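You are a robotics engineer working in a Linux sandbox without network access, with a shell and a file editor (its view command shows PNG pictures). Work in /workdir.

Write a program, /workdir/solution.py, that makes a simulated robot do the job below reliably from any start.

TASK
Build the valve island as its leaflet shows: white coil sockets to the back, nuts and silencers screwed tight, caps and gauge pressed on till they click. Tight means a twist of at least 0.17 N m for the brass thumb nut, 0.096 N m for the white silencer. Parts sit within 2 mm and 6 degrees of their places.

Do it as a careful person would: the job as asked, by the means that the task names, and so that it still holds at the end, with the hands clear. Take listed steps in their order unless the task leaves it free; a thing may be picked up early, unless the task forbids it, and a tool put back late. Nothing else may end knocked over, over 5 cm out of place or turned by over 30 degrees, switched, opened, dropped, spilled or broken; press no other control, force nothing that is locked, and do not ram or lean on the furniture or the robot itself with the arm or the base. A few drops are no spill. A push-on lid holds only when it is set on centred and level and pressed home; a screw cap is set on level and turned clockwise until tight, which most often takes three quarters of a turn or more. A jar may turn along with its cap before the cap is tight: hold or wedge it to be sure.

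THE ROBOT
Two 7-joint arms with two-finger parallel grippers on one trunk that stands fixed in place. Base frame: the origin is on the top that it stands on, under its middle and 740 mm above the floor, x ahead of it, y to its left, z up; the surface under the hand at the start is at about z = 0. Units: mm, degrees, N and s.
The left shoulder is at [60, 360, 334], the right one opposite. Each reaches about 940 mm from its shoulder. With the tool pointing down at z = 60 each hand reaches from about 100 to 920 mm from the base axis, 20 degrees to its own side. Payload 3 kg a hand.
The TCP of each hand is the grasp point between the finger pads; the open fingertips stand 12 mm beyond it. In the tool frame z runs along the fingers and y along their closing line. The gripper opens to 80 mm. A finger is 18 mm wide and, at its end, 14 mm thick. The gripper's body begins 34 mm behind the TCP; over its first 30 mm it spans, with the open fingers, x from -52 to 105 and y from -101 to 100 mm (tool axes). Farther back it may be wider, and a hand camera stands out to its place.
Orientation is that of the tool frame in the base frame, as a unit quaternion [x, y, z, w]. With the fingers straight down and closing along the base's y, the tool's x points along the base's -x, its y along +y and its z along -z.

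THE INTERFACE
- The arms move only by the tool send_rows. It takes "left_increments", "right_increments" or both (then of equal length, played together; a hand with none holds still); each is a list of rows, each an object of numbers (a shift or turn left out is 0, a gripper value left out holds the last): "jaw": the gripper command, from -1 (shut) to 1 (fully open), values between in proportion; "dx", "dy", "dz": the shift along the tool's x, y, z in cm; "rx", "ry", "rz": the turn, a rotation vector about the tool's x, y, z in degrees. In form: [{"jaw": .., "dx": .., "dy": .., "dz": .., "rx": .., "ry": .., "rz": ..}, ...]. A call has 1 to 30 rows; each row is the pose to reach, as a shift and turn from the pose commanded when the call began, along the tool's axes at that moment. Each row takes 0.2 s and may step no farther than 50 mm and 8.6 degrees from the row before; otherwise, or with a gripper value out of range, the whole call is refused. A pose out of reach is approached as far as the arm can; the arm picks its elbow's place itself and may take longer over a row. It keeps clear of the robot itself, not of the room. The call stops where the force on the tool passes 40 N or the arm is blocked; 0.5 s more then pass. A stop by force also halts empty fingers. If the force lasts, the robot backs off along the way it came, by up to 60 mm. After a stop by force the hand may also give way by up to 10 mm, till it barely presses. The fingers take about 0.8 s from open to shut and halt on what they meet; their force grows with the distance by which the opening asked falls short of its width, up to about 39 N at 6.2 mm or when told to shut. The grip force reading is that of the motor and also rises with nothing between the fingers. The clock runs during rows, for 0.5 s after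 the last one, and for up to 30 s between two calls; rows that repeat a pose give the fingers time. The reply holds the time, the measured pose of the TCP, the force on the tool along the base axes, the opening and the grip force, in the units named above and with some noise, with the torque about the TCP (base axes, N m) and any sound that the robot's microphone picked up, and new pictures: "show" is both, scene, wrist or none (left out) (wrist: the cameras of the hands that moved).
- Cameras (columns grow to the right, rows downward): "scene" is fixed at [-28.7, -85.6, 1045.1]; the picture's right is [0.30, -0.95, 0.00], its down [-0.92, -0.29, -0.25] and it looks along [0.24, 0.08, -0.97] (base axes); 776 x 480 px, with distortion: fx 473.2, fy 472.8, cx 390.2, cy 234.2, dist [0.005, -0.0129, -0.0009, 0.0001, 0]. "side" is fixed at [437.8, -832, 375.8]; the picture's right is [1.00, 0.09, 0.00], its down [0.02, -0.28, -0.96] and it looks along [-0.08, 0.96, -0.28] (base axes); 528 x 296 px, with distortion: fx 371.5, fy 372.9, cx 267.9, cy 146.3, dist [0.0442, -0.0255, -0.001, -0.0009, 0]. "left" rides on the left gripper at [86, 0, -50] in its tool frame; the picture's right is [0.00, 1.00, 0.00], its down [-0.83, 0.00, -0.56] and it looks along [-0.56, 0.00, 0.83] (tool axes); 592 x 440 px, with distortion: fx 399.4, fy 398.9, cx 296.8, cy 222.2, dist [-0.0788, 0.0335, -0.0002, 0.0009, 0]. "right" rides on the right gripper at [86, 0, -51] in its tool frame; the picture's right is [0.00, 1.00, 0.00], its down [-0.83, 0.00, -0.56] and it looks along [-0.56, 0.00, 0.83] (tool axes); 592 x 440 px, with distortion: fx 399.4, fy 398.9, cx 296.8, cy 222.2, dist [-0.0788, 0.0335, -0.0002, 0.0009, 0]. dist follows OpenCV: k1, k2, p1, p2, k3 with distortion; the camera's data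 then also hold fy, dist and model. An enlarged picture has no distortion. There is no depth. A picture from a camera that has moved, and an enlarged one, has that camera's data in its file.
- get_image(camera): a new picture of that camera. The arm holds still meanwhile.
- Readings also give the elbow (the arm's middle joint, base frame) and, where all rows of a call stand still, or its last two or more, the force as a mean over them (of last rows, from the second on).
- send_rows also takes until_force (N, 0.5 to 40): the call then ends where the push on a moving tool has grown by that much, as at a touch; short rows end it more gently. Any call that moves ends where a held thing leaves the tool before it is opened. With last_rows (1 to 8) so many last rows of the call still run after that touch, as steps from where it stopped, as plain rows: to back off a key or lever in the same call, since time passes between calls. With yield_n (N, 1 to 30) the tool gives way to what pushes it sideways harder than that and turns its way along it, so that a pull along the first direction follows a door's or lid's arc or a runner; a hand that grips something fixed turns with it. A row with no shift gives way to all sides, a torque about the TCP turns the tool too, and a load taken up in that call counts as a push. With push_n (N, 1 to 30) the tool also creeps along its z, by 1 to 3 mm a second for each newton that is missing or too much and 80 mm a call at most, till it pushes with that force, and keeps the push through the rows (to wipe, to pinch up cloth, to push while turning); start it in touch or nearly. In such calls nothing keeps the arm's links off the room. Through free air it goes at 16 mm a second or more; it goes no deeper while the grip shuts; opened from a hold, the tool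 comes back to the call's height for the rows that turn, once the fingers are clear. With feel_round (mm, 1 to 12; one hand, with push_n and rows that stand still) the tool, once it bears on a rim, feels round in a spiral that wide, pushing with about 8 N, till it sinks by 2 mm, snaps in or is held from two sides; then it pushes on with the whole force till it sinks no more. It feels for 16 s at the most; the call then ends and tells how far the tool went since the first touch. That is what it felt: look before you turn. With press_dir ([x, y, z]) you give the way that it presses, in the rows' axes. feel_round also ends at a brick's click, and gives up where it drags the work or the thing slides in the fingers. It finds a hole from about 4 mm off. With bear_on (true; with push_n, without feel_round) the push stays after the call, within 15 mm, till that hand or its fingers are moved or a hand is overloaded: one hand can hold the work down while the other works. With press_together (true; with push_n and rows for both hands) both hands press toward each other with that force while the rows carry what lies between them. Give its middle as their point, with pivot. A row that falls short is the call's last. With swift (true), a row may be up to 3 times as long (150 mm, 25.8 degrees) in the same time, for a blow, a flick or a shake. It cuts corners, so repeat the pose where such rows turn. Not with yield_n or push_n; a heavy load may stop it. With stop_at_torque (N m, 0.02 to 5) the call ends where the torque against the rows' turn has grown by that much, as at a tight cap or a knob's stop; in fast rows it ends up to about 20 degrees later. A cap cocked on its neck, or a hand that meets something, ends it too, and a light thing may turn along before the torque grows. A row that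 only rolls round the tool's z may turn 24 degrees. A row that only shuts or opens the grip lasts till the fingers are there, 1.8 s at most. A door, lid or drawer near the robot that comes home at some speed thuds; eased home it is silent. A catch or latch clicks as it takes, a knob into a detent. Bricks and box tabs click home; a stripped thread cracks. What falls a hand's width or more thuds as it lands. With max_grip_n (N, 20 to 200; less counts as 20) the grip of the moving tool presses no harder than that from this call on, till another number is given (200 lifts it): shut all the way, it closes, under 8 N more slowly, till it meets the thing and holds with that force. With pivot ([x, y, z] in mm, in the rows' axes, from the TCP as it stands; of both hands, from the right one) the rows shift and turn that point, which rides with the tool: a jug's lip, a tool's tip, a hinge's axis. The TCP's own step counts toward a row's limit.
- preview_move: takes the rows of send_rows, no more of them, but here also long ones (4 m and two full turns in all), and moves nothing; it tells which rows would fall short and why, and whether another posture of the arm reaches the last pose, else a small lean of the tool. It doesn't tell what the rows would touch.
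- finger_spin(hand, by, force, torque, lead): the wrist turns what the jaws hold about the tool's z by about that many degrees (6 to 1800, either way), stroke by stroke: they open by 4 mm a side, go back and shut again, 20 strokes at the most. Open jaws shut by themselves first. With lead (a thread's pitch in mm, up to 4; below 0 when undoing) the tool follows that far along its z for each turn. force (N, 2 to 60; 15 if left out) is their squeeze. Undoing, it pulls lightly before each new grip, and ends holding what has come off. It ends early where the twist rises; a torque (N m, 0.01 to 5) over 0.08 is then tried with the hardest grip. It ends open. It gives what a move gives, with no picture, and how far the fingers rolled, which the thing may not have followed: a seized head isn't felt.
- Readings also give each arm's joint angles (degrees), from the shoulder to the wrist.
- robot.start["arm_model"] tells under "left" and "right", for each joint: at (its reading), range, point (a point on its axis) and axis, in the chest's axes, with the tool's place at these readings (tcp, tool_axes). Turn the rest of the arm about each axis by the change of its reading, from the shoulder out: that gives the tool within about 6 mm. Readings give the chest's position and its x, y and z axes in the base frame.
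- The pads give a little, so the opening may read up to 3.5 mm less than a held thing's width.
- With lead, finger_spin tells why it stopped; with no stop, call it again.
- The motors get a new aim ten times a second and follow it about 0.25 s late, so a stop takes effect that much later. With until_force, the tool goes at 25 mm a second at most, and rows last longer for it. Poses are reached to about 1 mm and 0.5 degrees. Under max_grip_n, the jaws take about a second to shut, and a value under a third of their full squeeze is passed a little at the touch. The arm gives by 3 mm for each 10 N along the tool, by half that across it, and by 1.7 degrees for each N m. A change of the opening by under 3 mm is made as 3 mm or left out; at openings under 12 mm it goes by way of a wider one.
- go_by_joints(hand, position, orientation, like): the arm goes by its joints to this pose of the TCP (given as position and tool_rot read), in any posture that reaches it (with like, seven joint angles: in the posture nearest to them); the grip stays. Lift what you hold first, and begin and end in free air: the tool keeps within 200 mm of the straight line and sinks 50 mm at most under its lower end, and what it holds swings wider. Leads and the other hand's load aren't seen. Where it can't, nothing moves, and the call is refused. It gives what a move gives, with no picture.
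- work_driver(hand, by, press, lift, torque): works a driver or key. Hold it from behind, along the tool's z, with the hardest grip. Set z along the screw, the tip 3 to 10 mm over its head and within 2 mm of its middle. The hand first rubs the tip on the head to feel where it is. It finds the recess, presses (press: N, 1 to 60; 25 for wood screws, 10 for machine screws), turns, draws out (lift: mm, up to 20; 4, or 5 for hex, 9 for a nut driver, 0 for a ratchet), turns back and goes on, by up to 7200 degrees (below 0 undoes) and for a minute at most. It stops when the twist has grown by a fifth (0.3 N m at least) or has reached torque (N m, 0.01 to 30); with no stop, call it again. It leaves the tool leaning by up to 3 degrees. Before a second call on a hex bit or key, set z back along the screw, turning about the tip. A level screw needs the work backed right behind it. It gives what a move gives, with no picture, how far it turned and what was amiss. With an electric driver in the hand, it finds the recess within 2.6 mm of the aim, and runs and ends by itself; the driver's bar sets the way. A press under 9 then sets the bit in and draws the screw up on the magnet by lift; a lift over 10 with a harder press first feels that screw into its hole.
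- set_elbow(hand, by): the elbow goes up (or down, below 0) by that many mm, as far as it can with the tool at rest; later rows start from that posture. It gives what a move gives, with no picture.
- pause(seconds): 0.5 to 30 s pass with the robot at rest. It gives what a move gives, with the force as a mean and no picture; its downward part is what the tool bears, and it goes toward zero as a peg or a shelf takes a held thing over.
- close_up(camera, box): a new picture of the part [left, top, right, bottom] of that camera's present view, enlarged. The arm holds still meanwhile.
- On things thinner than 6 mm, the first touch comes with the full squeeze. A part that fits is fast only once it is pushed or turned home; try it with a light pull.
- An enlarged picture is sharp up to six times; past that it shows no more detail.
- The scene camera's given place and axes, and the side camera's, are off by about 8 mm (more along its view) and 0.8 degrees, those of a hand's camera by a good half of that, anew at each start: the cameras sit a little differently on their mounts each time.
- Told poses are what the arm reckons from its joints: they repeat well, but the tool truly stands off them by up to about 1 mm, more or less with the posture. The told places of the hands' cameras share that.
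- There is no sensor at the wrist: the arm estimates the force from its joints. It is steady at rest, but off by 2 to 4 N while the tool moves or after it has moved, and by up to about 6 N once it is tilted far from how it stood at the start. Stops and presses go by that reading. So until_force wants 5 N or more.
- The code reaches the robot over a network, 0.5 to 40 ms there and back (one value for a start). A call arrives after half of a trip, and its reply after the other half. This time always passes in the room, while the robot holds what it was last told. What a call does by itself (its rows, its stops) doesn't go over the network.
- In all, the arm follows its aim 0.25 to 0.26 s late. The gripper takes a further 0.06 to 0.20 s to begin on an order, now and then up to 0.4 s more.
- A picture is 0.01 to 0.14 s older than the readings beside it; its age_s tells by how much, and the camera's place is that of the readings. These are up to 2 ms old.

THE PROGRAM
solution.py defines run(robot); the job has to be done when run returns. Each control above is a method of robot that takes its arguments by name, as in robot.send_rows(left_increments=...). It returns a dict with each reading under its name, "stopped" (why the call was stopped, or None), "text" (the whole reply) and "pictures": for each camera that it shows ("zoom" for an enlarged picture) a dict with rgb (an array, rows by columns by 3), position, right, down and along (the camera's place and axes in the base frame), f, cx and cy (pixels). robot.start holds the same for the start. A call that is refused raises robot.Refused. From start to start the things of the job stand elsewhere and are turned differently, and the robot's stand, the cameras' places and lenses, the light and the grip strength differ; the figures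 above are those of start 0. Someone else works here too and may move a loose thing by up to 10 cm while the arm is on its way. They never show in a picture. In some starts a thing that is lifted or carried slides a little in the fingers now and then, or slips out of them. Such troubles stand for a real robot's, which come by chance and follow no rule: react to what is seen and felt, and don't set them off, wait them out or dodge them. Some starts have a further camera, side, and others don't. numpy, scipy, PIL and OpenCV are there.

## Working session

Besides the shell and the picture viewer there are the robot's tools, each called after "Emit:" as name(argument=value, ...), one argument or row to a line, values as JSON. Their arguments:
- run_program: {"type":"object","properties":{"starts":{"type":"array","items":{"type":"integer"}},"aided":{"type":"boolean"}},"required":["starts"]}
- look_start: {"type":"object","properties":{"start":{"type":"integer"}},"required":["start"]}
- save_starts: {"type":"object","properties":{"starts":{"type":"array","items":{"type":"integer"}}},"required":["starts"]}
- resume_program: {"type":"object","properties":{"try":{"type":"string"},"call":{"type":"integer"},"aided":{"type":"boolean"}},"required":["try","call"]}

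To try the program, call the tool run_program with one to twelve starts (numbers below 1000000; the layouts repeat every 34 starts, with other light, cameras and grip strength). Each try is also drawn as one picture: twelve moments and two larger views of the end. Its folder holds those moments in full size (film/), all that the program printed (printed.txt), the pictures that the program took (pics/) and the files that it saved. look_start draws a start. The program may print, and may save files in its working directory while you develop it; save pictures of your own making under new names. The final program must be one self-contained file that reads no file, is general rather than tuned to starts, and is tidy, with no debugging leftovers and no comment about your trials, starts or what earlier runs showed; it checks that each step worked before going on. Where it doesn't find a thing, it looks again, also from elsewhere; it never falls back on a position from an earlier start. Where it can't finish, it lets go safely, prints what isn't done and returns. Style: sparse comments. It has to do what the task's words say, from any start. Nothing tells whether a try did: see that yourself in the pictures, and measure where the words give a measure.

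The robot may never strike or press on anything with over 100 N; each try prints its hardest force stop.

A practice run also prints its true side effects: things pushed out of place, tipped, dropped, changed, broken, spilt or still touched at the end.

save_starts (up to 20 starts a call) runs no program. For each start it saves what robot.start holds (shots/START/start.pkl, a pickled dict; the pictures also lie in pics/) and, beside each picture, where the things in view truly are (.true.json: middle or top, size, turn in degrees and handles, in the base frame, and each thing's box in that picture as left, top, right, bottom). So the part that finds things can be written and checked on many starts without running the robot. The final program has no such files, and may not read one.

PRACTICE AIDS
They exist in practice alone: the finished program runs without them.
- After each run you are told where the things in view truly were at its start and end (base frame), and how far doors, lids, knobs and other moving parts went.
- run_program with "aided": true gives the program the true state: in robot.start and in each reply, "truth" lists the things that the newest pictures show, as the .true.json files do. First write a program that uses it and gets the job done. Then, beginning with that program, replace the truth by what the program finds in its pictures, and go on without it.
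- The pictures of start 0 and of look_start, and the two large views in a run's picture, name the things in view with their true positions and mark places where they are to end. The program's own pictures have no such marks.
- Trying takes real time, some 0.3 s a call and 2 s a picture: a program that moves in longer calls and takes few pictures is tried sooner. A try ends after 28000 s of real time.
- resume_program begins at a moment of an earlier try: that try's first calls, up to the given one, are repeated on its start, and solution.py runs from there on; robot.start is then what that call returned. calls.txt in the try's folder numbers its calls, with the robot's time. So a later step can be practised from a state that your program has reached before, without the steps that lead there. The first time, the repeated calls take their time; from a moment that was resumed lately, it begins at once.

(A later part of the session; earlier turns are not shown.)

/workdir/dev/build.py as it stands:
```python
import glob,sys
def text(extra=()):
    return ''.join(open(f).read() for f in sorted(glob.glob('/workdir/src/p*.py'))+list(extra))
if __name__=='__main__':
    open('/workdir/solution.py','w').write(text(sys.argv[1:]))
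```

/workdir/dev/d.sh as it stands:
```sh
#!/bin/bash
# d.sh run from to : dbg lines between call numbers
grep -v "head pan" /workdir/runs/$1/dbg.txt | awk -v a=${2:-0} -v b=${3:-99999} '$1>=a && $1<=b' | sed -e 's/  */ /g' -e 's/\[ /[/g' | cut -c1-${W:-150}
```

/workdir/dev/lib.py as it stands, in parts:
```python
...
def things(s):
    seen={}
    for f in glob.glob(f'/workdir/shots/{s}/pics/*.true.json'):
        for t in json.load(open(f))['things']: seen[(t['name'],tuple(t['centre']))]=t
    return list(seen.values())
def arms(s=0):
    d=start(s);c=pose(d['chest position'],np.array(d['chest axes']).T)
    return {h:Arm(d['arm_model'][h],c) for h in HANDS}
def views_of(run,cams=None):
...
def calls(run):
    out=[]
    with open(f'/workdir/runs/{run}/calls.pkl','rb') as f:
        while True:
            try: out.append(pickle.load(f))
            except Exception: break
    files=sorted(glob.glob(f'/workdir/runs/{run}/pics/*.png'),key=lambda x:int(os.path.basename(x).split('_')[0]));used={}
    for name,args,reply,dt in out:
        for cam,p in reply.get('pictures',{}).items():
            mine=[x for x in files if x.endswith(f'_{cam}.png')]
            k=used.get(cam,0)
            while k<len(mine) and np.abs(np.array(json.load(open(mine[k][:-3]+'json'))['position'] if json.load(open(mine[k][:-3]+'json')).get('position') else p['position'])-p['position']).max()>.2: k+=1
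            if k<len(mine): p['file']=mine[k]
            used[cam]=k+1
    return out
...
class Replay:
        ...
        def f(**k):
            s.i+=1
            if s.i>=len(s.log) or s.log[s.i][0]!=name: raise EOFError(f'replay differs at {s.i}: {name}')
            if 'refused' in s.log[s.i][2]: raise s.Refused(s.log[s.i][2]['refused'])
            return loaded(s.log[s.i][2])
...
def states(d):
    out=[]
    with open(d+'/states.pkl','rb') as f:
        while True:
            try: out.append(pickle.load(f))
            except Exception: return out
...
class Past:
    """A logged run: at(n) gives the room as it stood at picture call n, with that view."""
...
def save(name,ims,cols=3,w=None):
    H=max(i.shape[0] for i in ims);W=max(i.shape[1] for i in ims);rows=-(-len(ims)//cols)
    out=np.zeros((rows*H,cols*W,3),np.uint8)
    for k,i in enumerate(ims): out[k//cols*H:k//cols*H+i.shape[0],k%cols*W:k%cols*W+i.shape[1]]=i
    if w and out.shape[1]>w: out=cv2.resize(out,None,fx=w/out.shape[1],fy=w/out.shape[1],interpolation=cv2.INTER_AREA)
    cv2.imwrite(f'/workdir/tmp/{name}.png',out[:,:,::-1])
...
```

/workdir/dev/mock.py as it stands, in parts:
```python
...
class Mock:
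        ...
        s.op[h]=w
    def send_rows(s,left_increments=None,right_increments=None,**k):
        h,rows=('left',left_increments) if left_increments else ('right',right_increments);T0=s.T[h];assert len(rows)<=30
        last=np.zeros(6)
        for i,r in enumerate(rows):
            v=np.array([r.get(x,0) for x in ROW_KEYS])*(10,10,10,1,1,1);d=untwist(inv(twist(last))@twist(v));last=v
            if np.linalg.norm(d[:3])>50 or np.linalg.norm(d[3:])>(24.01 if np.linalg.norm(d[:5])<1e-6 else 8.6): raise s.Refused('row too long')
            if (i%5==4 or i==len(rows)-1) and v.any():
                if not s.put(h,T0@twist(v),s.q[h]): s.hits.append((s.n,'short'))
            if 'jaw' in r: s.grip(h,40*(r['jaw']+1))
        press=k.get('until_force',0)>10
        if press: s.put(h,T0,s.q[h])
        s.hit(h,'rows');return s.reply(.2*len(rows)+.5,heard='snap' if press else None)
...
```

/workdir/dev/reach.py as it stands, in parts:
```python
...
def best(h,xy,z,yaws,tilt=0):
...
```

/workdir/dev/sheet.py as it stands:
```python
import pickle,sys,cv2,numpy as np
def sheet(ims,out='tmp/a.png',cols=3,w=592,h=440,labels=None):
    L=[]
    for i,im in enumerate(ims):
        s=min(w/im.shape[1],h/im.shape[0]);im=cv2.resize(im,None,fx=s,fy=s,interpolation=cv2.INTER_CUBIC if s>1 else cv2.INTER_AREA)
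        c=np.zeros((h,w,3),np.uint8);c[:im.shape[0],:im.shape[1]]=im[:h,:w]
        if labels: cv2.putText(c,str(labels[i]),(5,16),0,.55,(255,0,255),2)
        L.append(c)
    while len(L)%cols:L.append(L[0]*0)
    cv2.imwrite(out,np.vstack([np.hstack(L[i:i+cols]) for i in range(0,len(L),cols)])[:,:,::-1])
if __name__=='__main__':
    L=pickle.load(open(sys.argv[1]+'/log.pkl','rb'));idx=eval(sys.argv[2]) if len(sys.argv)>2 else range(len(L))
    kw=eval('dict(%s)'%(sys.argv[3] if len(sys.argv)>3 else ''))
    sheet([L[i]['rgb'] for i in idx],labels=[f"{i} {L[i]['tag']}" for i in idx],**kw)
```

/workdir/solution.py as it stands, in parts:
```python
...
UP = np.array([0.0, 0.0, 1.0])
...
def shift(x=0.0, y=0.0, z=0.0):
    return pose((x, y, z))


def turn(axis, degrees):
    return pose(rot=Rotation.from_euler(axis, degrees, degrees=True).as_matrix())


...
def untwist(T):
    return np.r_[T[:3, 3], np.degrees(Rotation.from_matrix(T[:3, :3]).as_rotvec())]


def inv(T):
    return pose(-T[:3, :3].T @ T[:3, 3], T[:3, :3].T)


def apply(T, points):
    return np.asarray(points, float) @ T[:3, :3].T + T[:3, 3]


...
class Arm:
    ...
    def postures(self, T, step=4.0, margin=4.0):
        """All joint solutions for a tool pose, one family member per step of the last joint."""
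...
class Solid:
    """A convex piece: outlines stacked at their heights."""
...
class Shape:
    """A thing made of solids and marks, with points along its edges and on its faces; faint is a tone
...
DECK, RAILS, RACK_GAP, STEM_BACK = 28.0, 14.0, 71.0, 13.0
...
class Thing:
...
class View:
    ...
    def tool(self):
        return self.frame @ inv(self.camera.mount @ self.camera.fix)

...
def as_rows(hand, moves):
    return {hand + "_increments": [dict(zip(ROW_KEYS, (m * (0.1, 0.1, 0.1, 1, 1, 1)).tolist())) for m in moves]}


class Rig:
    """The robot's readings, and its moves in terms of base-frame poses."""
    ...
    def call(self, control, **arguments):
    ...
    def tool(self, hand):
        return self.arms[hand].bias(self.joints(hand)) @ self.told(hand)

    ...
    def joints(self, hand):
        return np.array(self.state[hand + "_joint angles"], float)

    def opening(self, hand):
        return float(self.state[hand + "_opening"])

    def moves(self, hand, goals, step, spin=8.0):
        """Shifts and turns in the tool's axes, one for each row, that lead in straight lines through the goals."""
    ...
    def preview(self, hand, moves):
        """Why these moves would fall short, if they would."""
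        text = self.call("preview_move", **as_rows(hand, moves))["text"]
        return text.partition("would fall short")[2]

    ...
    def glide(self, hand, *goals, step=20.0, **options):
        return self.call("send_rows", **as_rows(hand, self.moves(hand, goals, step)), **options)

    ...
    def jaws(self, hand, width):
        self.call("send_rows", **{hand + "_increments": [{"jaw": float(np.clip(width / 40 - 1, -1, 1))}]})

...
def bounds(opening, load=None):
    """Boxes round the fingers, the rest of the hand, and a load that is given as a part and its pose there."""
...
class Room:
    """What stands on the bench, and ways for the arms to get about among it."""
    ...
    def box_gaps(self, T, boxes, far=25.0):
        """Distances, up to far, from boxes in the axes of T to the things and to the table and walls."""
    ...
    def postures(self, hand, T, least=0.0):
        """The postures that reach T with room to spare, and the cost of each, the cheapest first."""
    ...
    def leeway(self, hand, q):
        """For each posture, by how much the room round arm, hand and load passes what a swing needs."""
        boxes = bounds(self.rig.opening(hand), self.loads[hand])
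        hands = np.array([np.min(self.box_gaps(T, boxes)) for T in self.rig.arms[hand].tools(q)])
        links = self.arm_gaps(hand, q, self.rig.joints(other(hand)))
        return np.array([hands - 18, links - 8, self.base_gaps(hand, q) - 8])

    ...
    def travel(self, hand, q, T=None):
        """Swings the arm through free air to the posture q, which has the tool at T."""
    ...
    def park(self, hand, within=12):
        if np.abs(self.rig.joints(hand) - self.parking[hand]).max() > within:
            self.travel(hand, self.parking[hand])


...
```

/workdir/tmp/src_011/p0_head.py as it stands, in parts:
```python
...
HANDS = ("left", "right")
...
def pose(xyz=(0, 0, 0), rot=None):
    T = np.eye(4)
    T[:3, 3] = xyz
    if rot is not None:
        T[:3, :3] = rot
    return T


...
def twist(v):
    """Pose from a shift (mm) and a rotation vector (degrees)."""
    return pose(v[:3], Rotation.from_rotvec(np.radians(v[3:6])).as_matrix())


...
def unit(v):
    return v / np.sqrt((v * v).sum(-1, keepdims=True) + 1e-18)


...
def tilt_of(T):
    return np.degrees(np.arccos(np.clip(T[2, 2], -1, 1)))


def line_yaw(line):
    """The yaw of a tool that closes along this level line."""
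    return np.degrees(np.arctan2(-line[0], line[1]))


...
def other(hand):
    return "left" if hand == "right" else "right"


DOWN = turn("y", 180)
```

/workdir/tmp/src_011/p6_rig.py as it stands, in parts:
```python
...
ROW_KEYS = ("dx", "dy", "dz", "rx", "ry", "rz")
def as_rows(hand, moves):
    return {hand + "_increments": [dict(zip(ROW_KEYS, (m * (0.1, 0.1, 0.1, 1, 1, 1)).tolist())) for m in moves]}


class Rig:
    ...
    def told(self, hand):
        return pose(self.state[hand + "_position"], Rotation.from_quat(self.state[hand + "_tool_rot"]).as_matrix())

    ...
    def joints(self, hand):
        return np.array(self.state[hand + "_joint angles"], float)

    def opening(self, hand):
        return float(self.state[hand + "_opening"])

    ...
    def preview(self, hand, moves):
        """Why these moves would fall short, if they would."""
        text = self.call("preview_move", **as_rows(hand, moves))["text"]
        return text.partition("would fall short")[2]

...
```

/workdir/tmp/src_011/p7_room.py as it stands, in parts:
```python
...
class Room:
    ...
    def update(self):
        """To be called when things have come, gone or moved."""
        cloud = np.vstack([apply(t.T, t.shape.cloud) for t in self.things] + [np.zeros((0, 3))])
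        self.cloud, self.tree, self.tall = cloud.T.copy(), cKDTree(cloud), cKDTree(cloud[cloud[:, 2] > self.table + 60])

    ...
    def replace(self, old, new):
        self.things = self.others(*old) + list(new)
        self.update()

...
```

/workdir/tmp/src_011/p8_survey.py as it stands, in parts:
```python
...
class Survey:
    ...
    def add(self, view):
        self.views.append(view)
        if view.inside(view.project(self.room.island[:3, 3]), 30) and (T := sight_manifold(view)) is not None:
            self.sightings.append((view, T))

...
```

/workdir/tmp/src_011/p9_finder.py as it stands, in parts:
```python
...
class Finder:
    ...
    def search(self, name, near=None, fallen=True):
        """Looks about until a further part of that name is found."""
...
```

```bash
cd /workdir/dev; W=170 ./d.sh 011_start44 197 | grep -v denied | head -40; grep -c denied ../runs/011_*/dbg.txt
```

```text
197 STEP block t 290.5
343 plan right at [244. 322. 34.] tilt 0 slant 20 20 w 9 23 lift 0.0 0.0 cost 16.26 to (array([240., 400., -0.]), 0, 0) blue valve
349 confirm [-1.28 0.52 1.43] 0.77
420 plan right at [163. 300. 16.] tilt 0 slant 40 40 w 22 36 lift 0.0 0.0 cost 41.75 to manifold block
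423 TROUBLE go_by_joints was refused: it found no way there; nothing moved
423 declined right [202. 276. 145.] [84. 28. -2. 114. 99. 9. 71.] [25.]
425 TROUBLE go_by_joints was refused: it found no way there; nothing moved
425 declined right [202. 276. 185.] [79. 23. 3. 118. 86. 8. 83.] [27.]
426 TROUBLE go_by_joints was refused: it found no way there; nothing moved
426 declined right [202. 276. 145.] [84. 28. -2. 114. 99. 9. 71.] [25.]
428 TROUBLE go_by_joints was refused: it found no way there; nothing moved
428 declined right [202. 276. 185.] [79. 23. 3. 118. 86. 8. 83.] [27.]
429 TROUBLE go_by_joints was refused: it found no way there; nothing moved
429 declined right [202. 276. 145.] [84. 28. -2. 114. 99. 9. 71.] [25.]
429 TROUBLE the robot declines all ways for the arm
483 plan left at [163. 300. 16.] tilt 0 slant 50 50 w 22 36 lift 0.0 0.0 cost 44.71 to manifold block
487 TROUBLE go_by_joints was refused: it found no way there; nothing moved
487 declined left [202. 276. 145.] [-53. 73. 93. 164. -60. 119. 29.] [39.]
489 TROUBLE go_by_joints was refused: it found no way there; nothing moved
489 declined left [202. 275. 185.] [-54. 74. 101. 163. -53. 124. 29.] [51.]
490 TROUBLE go_by_joints was refused: it found no way there; nothing moved
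490 declined left [202. 276. 145.] [-53. 73. 93. 164. -60. 119. 29.] [39.]
493 TROUBLE go_by_joints was refused: it found no way there; nothing moved
496 TROUBLE go_by_joints was refused: it found no way there; nothing moved
499 TROUBLE the arm cannot go down there
549 plan right at [163. 300. 16.] tilt 0 slant 50 50 w 22 36 lift 0.0 0.0 cost 64.64 to manifold block
554 TROUBLE the arm cannot go down there
600 plan right at [163. 300. 16.] tilt 0 slant 30 20 w 56 70 lift 2.0 0.0 cost 37.65 to (array([200., 280., -0.]), 0, 10) ROUGH block
604 TROUBLE the arm cannot go down there
646 plan left at [163. 300. 16.] tilt 0 slant 60 60 w 22 36 lift 4.0 0.0 cost 66.03 to manifold block
651 TROUBLE the arm cannot go down there
693 plan right at [163. 300. 16.] tilt 0 slant 60 60 w 22 36 lift 4.0 0.0 cost 92.08 to manifold block
697 TROUBLE the arm cannot go down there
737 plan right at [163. 300. 16.] tilt 0 slant 20 10 w 52 66 lift 0.0 1.0 cost 37.35 to (array([200., 280., -0.]), 0, 10) block
741 TROUBLE the arm cannot go down there
780 plan right at [163. 300. 16.] tilt 0 slant 50 50 w 56 70 lift 2.0 0.0 cost 46.46 to (array([200., 280., -0.]), 0, 0) ROUGH block
784 TROUBLE the arm cannot go down there
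819 plan right at [163. 300. 16.] tilt 0 slant 30 30 w 52 66 lift 2.0 0.0 cost 49.59 to (array([440., -340., -0.]), 0, 0) block
823 TROUBLE the arm cannot go down there
854 STEP blue valve t 528.2
../runs/011_start39/dbg.txt:340
../runs/011_start42/dbg.txt:493
../runs/011_start44/dbg.txt:457
../runs/011_start45/dbg.txt:143
../runs/011_start47/dbg.txt:60
../runs/011_start48/dbg.txt:157
../runs/011_start49/dbg.txt:490
../runs/011_start53/dbg.txt:229
../runs/011_start55/dbg.txt:119
../runs/011_start56/dbg.txt:15
../runs/011_start57/dbg.txt:145
../runs/011_start58/dbg.txt:179
```

```bash
cd /workdir/dev; cat > t90.py <<'E'
from lib import *
for s in eval(sys.argv[1]):
    print(s,[(t['name'][:9],[round(x) for x in t['centre'][:2]]) for t in things(s) if min(np.hypot(*(np.array(t['centre'][:2])-b)) for b in ((0,0),(60,360),(60,-360)))<190])
E
python3 t90.py "range(34)"; cat ../runs/011_start53/printed.txt | tail -8; ls ../runs/011_start53 | head -20
```

```text
0 [('red valve', [191, 319]), ('green val', [162, 233]), ('solenoid ', [156, -100]), ('solenoid ', [189, -304]), ('brass thu', [140, -215])]
1 [('blue valv', [90, 176]), ('green val', [133, 64]), ('black bla', [231, 402]), ('solenoid ', [180, -58]), ('brass thu', [132, -115])]
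2 [('solenoid ', [172, -61]), ('brass thu', [120, -94]), ('yellow co', [141, 95])]
3 [('green val', [151, 284]), ('solenoid ', [190, -264]), ('brass thu', [108, 2])]
4 []
5 [('green val', [205, 375]), ('solenoid ', [178, -242]), ('brass thu', [225, -444]), ('yellow co', [58, -100])]
6 []
7 [('blue valv', [118, -59]), ('green val', [123, 251]), ('black bla', [128, 83]), ('solenoid ', [174, -279]), ('brass thu', [239, -411])]
8 [('blue valv', [159, 54]), ('black bla', [33, 100]), ('solenoid ', [201, -284]), ('brass thu', [180, -332])]
9 [('green val', [84, -6]), ('black bla', [64, 192]), ('yellow co', [150, -11])]
10 [('blue valv', [244, 323]), ('green val', [124, 47]), ('black bla', [161, 301])]
11 [('blue valv', [198, 237]), ('black bla', [118, 15]), ('brass thu', [123, -228]), ('yellow co', [175, -30])]
12 [('green val', [-35, 213]), ('black bla', [108, 178]), ('solenoid ', [140, -93]), ('brass thu', [138, 82]), ('brass thu', [64, -78])]
13 [('red valve', [129, 478]), ('brass thu', [93, -64])]
14 [('green val', [178, 435]), ('black bla', [194, 323]), ('brass thu', [113, -239]), ('yellow co', [94, -87])]
15 [('green val', [116, 460])]
16 [('solenoid ', [157, -42]), ('yellow co', [124, 6])]
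17 [('blue valv', [224, 285]), ('solenoid ', [157, -206])]
18 [('red valve', [124, 98]), ('solenoid ', [171, -224]), ('brass thu', [132, -123])]
19 [('green val', [185, 387]), ('brass thu', [181, 222]), ('brass thu', [155, 27]), ('yellow co', [78, -4])]
20 [('yellow co', [153, 2])]
21 [('red valve', [174, 219])]
22 [('green val', [243, 409]), ('solenoid ', [158, 86]), ('brass thu', [151, -29])]
23 [('orange se', [225, 267])]
24 [('brass thu', [54, 171]), ('brass thu', [75, 81])]
25 [('blue valv', [221, 306]), ('green val', [113, 31]), ('solenoid ', [242, -321]), ('brass thu', [162, -51]), ('brass thu', [211, -371])]
26 [('green val', [90, 41]), ('black bla', [35, 161]), ('solenoid ', [185, -273]), ('brass thu', [122, -204])]
27 [('red valve', [204, 396]), ('green val', [88, 210])]
28 [('green val', [94, 209]), ('solenoid ', [190, -261]), ('brass thu', [199, -324])]
29 [('solenoid ', [168, 46]), ('brass thu', [214, 289])]
30 [('blue valv', [232, 311]), ('black bla', [176, 217]), ('yellow co', [159, -35])]
31 [('green val', [129, 195])]
32 [('red valve', [237, 409]), ('green val', [182, 248]), ('brass thu', [170, 17]), ('brass thu', [163, -43])]
33 [('blue valv', [165, 62]), ('green val', [134, 235])]
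cap: the arm cannot go down there
cap: the arm cannot go down there
cap: the arm cannot go down there
cap: the arm cannot go down there
cap: the arm cannot go down there
The hands cannot get at the cap.
FAILED cap
wall 3787 cpu 240
calls.pkl
calls.txt
dbg.txt
film
film.png
pics
printed.txt
solution.py
states.pkl
```

```bash
cd /workdir/dev; cat > t91.py <<'E'
from lib import *
import collections
rows=[];texts=collections.Counter()
for d in sorted(glob.glob('/workdir/runs/0[01]*_start*')):
    if not os.path.exists(d+'/calls.pkl'): continue
    C=[]
    with open(d+'/calls.pkl','rb') as f:
        while True:
            try: C.append(pickle.load(f))
            except Exception: break
    if not C: continue
    st=dict(C[0][2])
    for i,(name,args,r,dt) in enumerate(C[1:],1):
        if name=='preview_move' and 'text' in r:
            h='left' if 'left_increments' in args else 'right';R=args[h+'_increments']
            T=pose(st[h+'_position'],Rotation.from_quat(st[h+'_tool_rot']).as_matrix())
            G=[T@twist(np.array([x.get(k,0) for k in ROW_KEYS])*(10,10,10,1,1,1)) for x in R]
            rows.append(dict(run=os.path.basename(d),i=i,h=h,T0=T,G=G,q=np.array(st[h+'_joint angles']),qo=np.array(st[other(h)+'_joint angles']),op=st[h+'_opening'],text=r['text'],model=C[0][2]['arm_model'][h]))
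            texts[re.sub(r'[-\d.,]+ ?','#',r['text'].replace('left','H').replace('right','H'))[:230]]+=1
        elif 'refused' not in r: st.update(r)
pickle.dump(rows,open('/workdir/tmp/previews.pkl','wb'))
print(len(rows))
for t,n in texts.most_common(30): print(n,t)
E
timeout 500 python3 t91.py
```

```text
13620
6322 every row is in reach
2743 H hand would fall short: row #(row #: the arm would meet the robot's body; short by #mm and #degrees; no clear posture reaches the last pose from here; it does with the tool turned by [###] degrees about the base axes)
2320 H hand would fall short: row #(row #: the arm would meet the robot's body; short by #mm and #degrees; another posture of the arm reaches the last pose)
668 H hand would fall short: row #(row #: joint ##at its end (#is at the shoulder); short by #mm and #degrees; another posture of the arm reaches the last pose)
453 H hand would fall short: row #(row #: the arm would meet the robot's body; short by #mm and #degrees; no clear posture reaches the last pose from here)
225 H hand would fall short: row #(row #: joint ##at its end (#is at the shoulder); short by #mm and #degrees; no clear posture reaches the last pose from here; it does with the tool turned by [###] degrees about the base axes)
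225 H hand would fall short: row #(row #: joint #at its end (#is at the shoulder); short by #mm and #degrees; another posture of the arm reaches the last pose)
204 H hand would fall short: row #(row #: the arm would meet the other arm; short by #mm and #degrees; another posture of the arm reaches the last pose)
121 H hand would fall short: row #(row #: joint #at its end (#is at the shoulder); short by #mm and #degrees; no clear posture reaches the last pose from here; it does with the tool turned by [###] degrees about the base axes)
65 H hand would fall short: row #(row #: the arm would meet the other arm; short by #mm and #degrees; no clear posture reaches the last pose from here; it does with the tool turned by [###] degrees about the base axes)
48 H hand would fall short: row #(row #: the arm would meet the other arm; short by #mm and #degrees; no clear posture reaches the last pose from here)
45 H hand would fall short: row ######(row #: the arm would meet the robot's body; short by #mm and #degrees; no clear posture reaches the last pose from here; it does with the tool turned by [###] degrees about the base axes)
29 H hand would fall short: row #(row #: joint ###at its end (#is at the shoulder); short by #mm and #degrees; another posture of the arm reaches the last pose)
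26 H hand would fall short: row #(row #: joint ##at its end (#is at the shoulder); short by #mm and #degrees; no clear posture reaches the last pose from here)
20 H hand would fall short: row ###(row #: the arm would meet the robot's body; short by #mm and #degrees; no clear posture reaches the last pose from here; it does with the tool turned by [###] degrees about the base axes)
13 H hand would fall short: row ######(row #: the arm would meet the robot's body; short by #mm and #degrees; another posture of the arm reaches the last pose)
10 H hand would fall short: row ####(row #: the arm would meet the robot's body; short by #mm and #degrees; no clear posture reaches the last pose from here; it does with the tool turned by [###] degrees about the base axes)
7 H hand would fall short: row ##(row #: joint #at its end (#is at the shoulder); short by #mm and #degrees; another posture of the arm reaches the last pose)
6 H hand would fall short: row #####(row #: the arm would meet the robot's body; short by #mm and #degrees; another posture of the arm reaches the last pose)
5 H hand would fall short: row ###########(row #: joint ##at its end (#is at the shoulder); short by #mm and #degrees; another posture of the arm reaches the last pose)
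5 H hand would fall short: row #######(row #: the arm would meet the robot's body; short by #mm and #degrees; no clear posture reaches the last pose from here)
4 H hand would fall short: row #(row #: joint #at its end (#is at the shoulder); short by #mm and #degrees; no clear posture reaches the last pose from here)
4 H hand would fall short: row #####(row #: the arm would meet the robot's body; short by #mm and #degrees; no clear posture reaches the last pose from here; it does with the tool turned by [###] degrees about the base axes)
4 H hand would fall short: row ######(row #: the arm would meet the robot's body; short by #mm and #degrees; no clear posture reaches the last pose from here)
4 H hand would fall short: row ######(row #: joint #at its end (#is at the shoulder); short by #mm and #degrees; another posture of the arm reaches the last pose)
4 H hand would fall short: row #####(row #: the arm would meet the robot's body; short by #mm and #degrees; no clear posture reaches the last pose from here)
3 H hand would fall short: row ###(row #: the arm would meet the other arm; short by #mm and #degrees; no clear posture reaches the last pose from here; it does with the tool turned by [###] degrees about the base axes)
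3 H hand would fall short: row #######(row #: the arm would meet the robot's body; short by #mm and #degrees; another posture of the arm reaches the last pose)
3 H hand would fall short: row ##########(row #: joint ##at its end (#is at the shoulder); short by #mm and #degrees; another posture of the arm reaches the last pose)
3 H hand would fall short: row #####(row #: the arm would meet the other arm; short by #mm and #degrees; no clear posture reaches the last pose from here; it does with the tool turned by [###] degrees about the base axes)
```

```bash
cd /workdir/dev; rm -f ../tmp/a.png; cat > t92.py <<'E'
from lib import *
ims=[cv2.imread(f'/workdir/shots/19/pics/'+f)[:,:,::-1] for f in sorted(os.listdir('/workdir/shots/19/pics')) if f.endswith('scene.png')]
P=Past('011_start53');best=[]
for n in P.pics:
    p=P.R.log[n][2].get('pictures',{})
    for c,x in p.items():
        if c in HANDS and 'file' in x:
            d=np.array([40,0,20])-x['position'];best.append((np.degrees(np.arccos(unit(d)@np.array(x['along'])))+np.linalg.norm(d)/30,n,x['file']))
best.sort();print(best[:3])
ims+=[cv2.imread(b[2])[:,:,::-1] for b in best[:3]]
save('a',ims,2,1500)
E
timeout 200 python3 t92.py
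```

```text
[(np.float64(34.56440002128255), 766, '/workdir/runs/011_start53/pics/815_right.png'), (np.float64(42.5419649406595), 32, '/workdir/runs/011_start53/pics/039_left.png'), (np.float64(49.05060554367347), 59, '/workdir/runs/011_start53/pics/073_right.png')]
```

View /workdir/tmp/a.png

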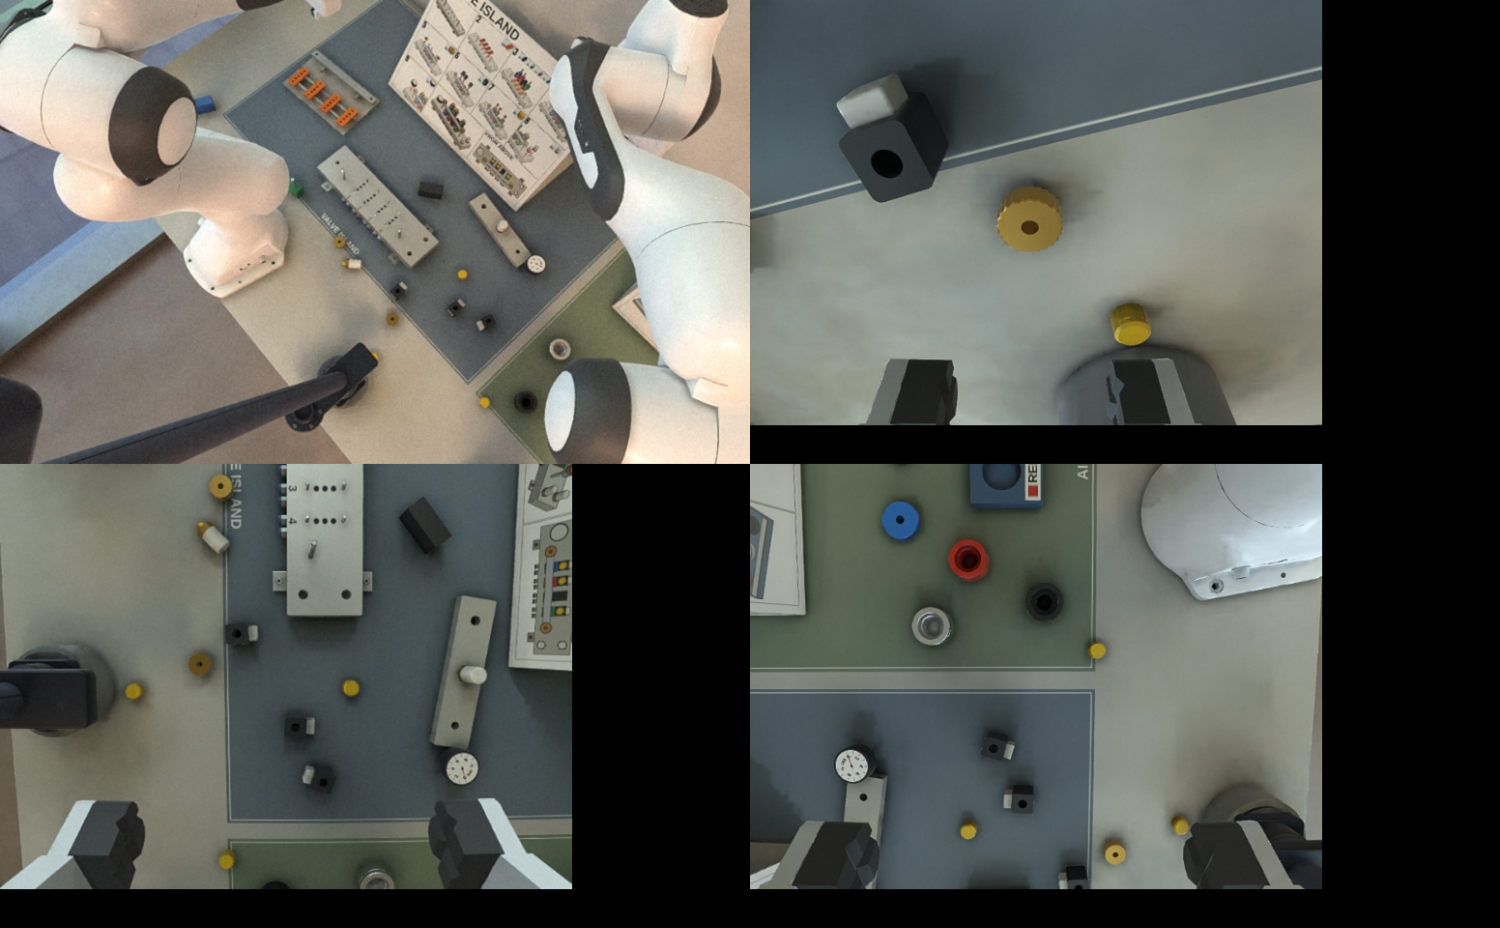

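```bash
cd /workdir/dev; cat > t93.py <<'E'
from lib import *
import collections
R=pickle.load(open('/workdir/tmp/previews.pkl','rb'))
R=[r for r in R if r['run'][:3] in('010','011')]
def cls(t): return 'ok' if 'every row' in t else 'alt' if 'another posture' in t else 'no'
g=collections.defaultdict(set)
for r in R:
    if len(r['G'])==1: g[r['run'],r['h'],(r['G'][0][:3]*[10,10,10,.5]).round().astype(int).tobytes()].add((cls(r['text'])!='no',tuple((r['q']/20).round())))
multi=[v for v in g.values() if len({x[1] for x in v})>1]
print(len(g),len(multi),collections.Counter(tuple(sorted({x[0] for x in v})) for v in multi))
for r in R:
    if len(r['G'])>1 and cls(r['text'])!='ok':
        m=re.search(r"row (\d+): (.*?); short by ([\d.]+) mm and ([\d.]+)",r['text']);G=r['G'][-1]
        print(r['run'][-2:],r['i'],r['h'][0],G[:3,3].round().astype(int),round(line_yaw(G[:3,1])),round(tilt_of(G@DOWN)),r['q'].round().astype(int),m[1],len(r['G']),m[2][-14:] if 'meet' in m[2] else m[2][:10],m[3],m[4],cls(r['text']))
E
timeout 500 python3 t93.py | cut -c1-150 | sed -e 's/  */ /g' | awk 'NR==1 || NR%2==0'
```

```text
6060 574 Counter({(True,): 367, (False,): 193, (False, True): 14})
34 498 l [ 139 -216 14] -90 0 [ 70 16 9 128 -5 35 -7] 5 8 the other arm 8.0 0.0 alt
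34 534 r [ 140 -215 13] -90 0 [ 18 -16 34 168 -160 -27 -57] 3 8 e robot's body 18.0 0.0 alt
34 595 l [ 139 -216 14] -105 0 [ 78 16 1 128 -1 35 -25] 5 8 the other arm 9.0 0.0 alt
34 651 r [ 139 -215 13] -105 0 [110 -18 -38 169 156 -27 20] 2 8 e robot's body 8.0 0.0 alt
34 726 l [ 140 -216 14] -120 0 [ 70 16 9 128 -5 35 -37] 5 8 the other arm 7.0 0.0 alt
34 772 l [ 140 -216 14] -75 0 [ 80 16 0 128 0 35 4] 5 8 the other arm 5.0 0.0 alt
35 704 r [ 272 -412 20] -75 20 [-144 51 102 170 -45 53 83] 2 8 e robot's body 7.0 0.0 alt
38 240 l [306 447 83] -150 10 [ 19 -16 -28 156 158 -30 40] 6 6 the arm ca 4.0 0.0 alt
38 284 l [306 447 83] 30 10 [ 23 -16 -32 156 156 -30 -138] 6 6 the arm ca 4.0 0.0 alt
41 582 l [ 171 -281 22] -154 10 [ 61 28 15 111 5 40 -84] 4 8 e robot's body 8.0 0.0 no
41 601 l [ 173 -280 22] 26 40 [ 45 32 26 110 39 45 64] 7 8 e robot's body 17.0 0.0 no
43 167 l [ 64 192 23] 75 0 [ 44 -16 35 168 -159 -27 -46] 2 7 e robot's body 5.0 0.0 alt
39 653 r [ 225 -445 14] 150 0 [ 5 -14 -20 165 151 -16 42] 3 8 joint 5 at 6.0 1.0 alt
39 693 r [ 225 -445 14] 15 0 [ 6 -14 -21 165 150 -16 -182] 3 8 e robot's body 6.0 1.0 alt
39 741 r [ 225 -445 14] 90 0 [ 4 -14 -19 165 151 -16 102] 3 8 joint 5 at 6.0 1.0 no
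39 811 r [ 225 -445 14] -60 0 [ 6 -14 -20 166 149 -16 -106] 3 8 e robot's body 6.0 1.0 no
39 873 r [ 225 -445 14] 165 0 [ -58 -13 18 165 -153 -16 -50] 3 8 e robot's body 6.0 1.0 alt
39 934 r [ 225 -445 14] 105 0 [ 3 -14 -18 165 152 -16 86] 3 8 joint 5 at 7.0 1.0 alt
39 1632 l [ 315 -155 209] -105 70 [ 49 72 55 57 -70 142 -15] 1 3 the other arm 12.0 0.0 no
42 389 l [ 33 100 23] -87 10 [ 136 -16 -28 167 147 -21 -128] 6 8 e robot's body 14.0 0.0 alt
42 721 r [ 186 -333 17] -15 50 [ 43 -25 -53 172 -8 74 22] 7 8 e robot's body 14.0 0.0 no
42 1081 l [ 181 -327 16] 60 50 [ 24 51 56 113 30 6 87] 4 8 e robot's body 7.0 0.0 no
44 554 r [163 298 22] -84 50 [106 30 -29 116 127 25 52] 3 8 e robot's body 8.0 0.0 no
44 651 l [164 298 26] -84 60 [-44 59 89 160 -52 115 28] 4 8 e robot's body 21.0 0.0 no
44 741 r [164 300 23] -174 20 [ 42 42 37 96 -6 57 -109] 4 8 e robot's body 16.0 0.0 no
44 823 r [164 300 25] -174 30 [ 49 41 27 92 11 64 -120] 4 8 e robot's body 14.0 0.0 no
45 837 l [ 124 -227 16] -135 10 [ 72 16 9 131 12 29 -66] 5 8 e robot's body 6.0 0.0 no
47 948 l [221 489 13] 87 0 [ -74 -10 26 160 -156 -16 -162] 5 9 e robot's body 9.0 1.0 alt
48 904 l [ 95 -86 142] 150 0 [ 127 -3 -42 147 -4 36 -122] 2 3 e robot's body 13.0 0.0 alt
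49 451 l [104 456 49] 66 50 [ 47 37 -100 165 29 84 -29] 4 7 joint 4 at 8.0 0.0 no
49 962 l [104 456 49] 66 70 [-85 -3 20 164 1 89 -1] 1 7 e robot's body 4.0 0.0 no
49 1271 l [136 487 50] -143 10 [-25 -12 -20 165 158 -24 13] 3 7 e robot's body 11.0 2.0 alt
53 1186 r [ 180 -209 13] -150 0 [ 19 -12 22 163 -153 -16 -15] 8 9 joint 3 at 13.0 0.0 alt
53 1325 r [ 180 -209 13] -90 0 [ 18 -12 23 164 -152 -16 -76] 7 8 joint 3 at 13.0 0.0 alt
53 1483 r [ 180 -209 13] -180 0 [ 21 -12 21 163 -155 -15 18] 7 8 joint 3 at 13.0 0.0 alt
56 352 l [245 556 24] 33 10 [-147 37 95 153 -50 56 23] 8 9 e robot's body 15.0 0.0 alt
```

```bash
cd /workdir/dev; cat > probe.py <<'E'


def run(robot):
    import os, pickle, time
    s = int(os.getcwd().split("start")[-1]); rng = np.random.default_rng(s); t0 = time.time()
    rig = Rig(robot); room = Room(rig)
    with open(f"/workdir/runs/011_start{s}/states.pkl", "rb") as f:
        while (st := pickle.load(f))["tag"] != "step": pass
    def th(name, T, score, fitted, solids):
        shape = Shape([Solid([(c[c[:, 2] == z, :2], z) for z in np.unique(c[:, 2])]) for c in solids], (), 3.) if solids else None
        return Thing(name, T, score, shape)
    room.island = st["island"]; room.table = room.island[2, 3] - DECK; room.things = [th(*t) for t in st["things"]]; room.update()
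    out = open("probe.pkl", "wb"); n = 0
    def clear(hand, A, B):
        boxes = bounds(rig.opening(hand))
        a = untwist(inv(A) @ B)
        return all(min(g.min() - 6, f.min() - 1) > 0 for k in np.linspace(0, 1, 9) for g, f in [room.box_gaps(A @ twist(k * a), boxes)])
    while time.time() - t0 < 780:
        if n % 12 == 0: hand = HANDS[rng.integers(2)]; kind = ("own", "own", "other", "mast")[rng.integers(4)]; n += 1
        c = {"own": rig.arms[hand].shoulder, "other": rig.arms[other(hand)].shoulder, "mast": np.zeros(3)}[kind] * (1, 1, 0)
        bearing = rng.uniform(-115, 115); o = apply(turn("z", bearing), X)
        z = rng.uniform(16, 70) if rng.random() < .75 else rng.uniform(70, 180)
        pitch = rng.choice([0, 0, 10, 20, 30, 40, 50, 60, -10, -20, -30, -40])
        yaw = rng.uniform(-180, 180) if rng.random() < .4 else bearing + 180 * (pitch < 0) + rng.normal(0, 35)
        R = turn("z", yaw) @ DOWN @ turn("y", pitch)
        if R[:3, 2] @ o > 0.1: R = turn("z", 180) @ R
        r = rng.uniform(60, 130) if kind != "mast" else rng.uniform(30, 80)
        B = shift(*c + r * o + z * UP) @ R
        A = shift(*rng.uniform(70, 140) * o + rng.uniform(40, 130) * UP) @ B
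        q, cost = room.postures(hand, A, 5)
        if not len(q) or not clear(hand, A, B): continue
        q = q[np.argmin(cost + rng.uniform(0, 8, len(q)))]
        if room.leeway(hand, q[None]).min() < -8: continue
        try:
            room.barred.clear(); room.park(other(hand))
            if rng.random() < .2: rig.jaws(hand, rng.choice([20, 32, 40, 66]))
            room.travel(hand, q, A)
        except Trouble as e:
            pickle.dump(dict(kind="trouble", h=hand, q=q, T=A, why=str(e), barred=list(room.barred), op=rig.opening(hand)), out); n += 1
            continue
        n += 1
        for k in range(3):
            goal = B if k == 0 else shift(*rng.normal(0, (30, 30, 8))) @ B @ turn("z", rng.normal(0, 15))
            if not clear(hand, rig.tool(hand), goal): continue
            m = rig.moves(hand, [goal], 10); text = rig.preview(hand, m); q0, T0 = rig.joints(hand), rig.tool(hand)
            hit = re.search(r"row (\d+):", text); rec = dict(kind=kind, h=hand, q0=q0, T0=T0, rows=m, text=text, op=rig.opening(hand), qo=rig.joints(other(hand)))
            if hit: m = m[:int(hit[1])]
            m = m[::-2][::-1]
            try:
                reply = rig.call("send_rows", **as_rows(hand, m))
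                rec.update(q=rig.joints(hand), T=rig.tool(hand), aim=T0 @ twist(m[-1]), stopped=reply["stopped"], said=reply["text"][:300])
                rig.glide(hand, A, step=30)
            except Trouble as e: rec["why"] = str(e)
            pickle.dump(rec, out); out.flush()
E
cd /workdir; cp solution.py tmp/solution_011.py; python3 dev/build.py dev/probe.py; python3 -c "import ast;ast.parse(open('solution.py').read())"
```

```text
(no output)
```

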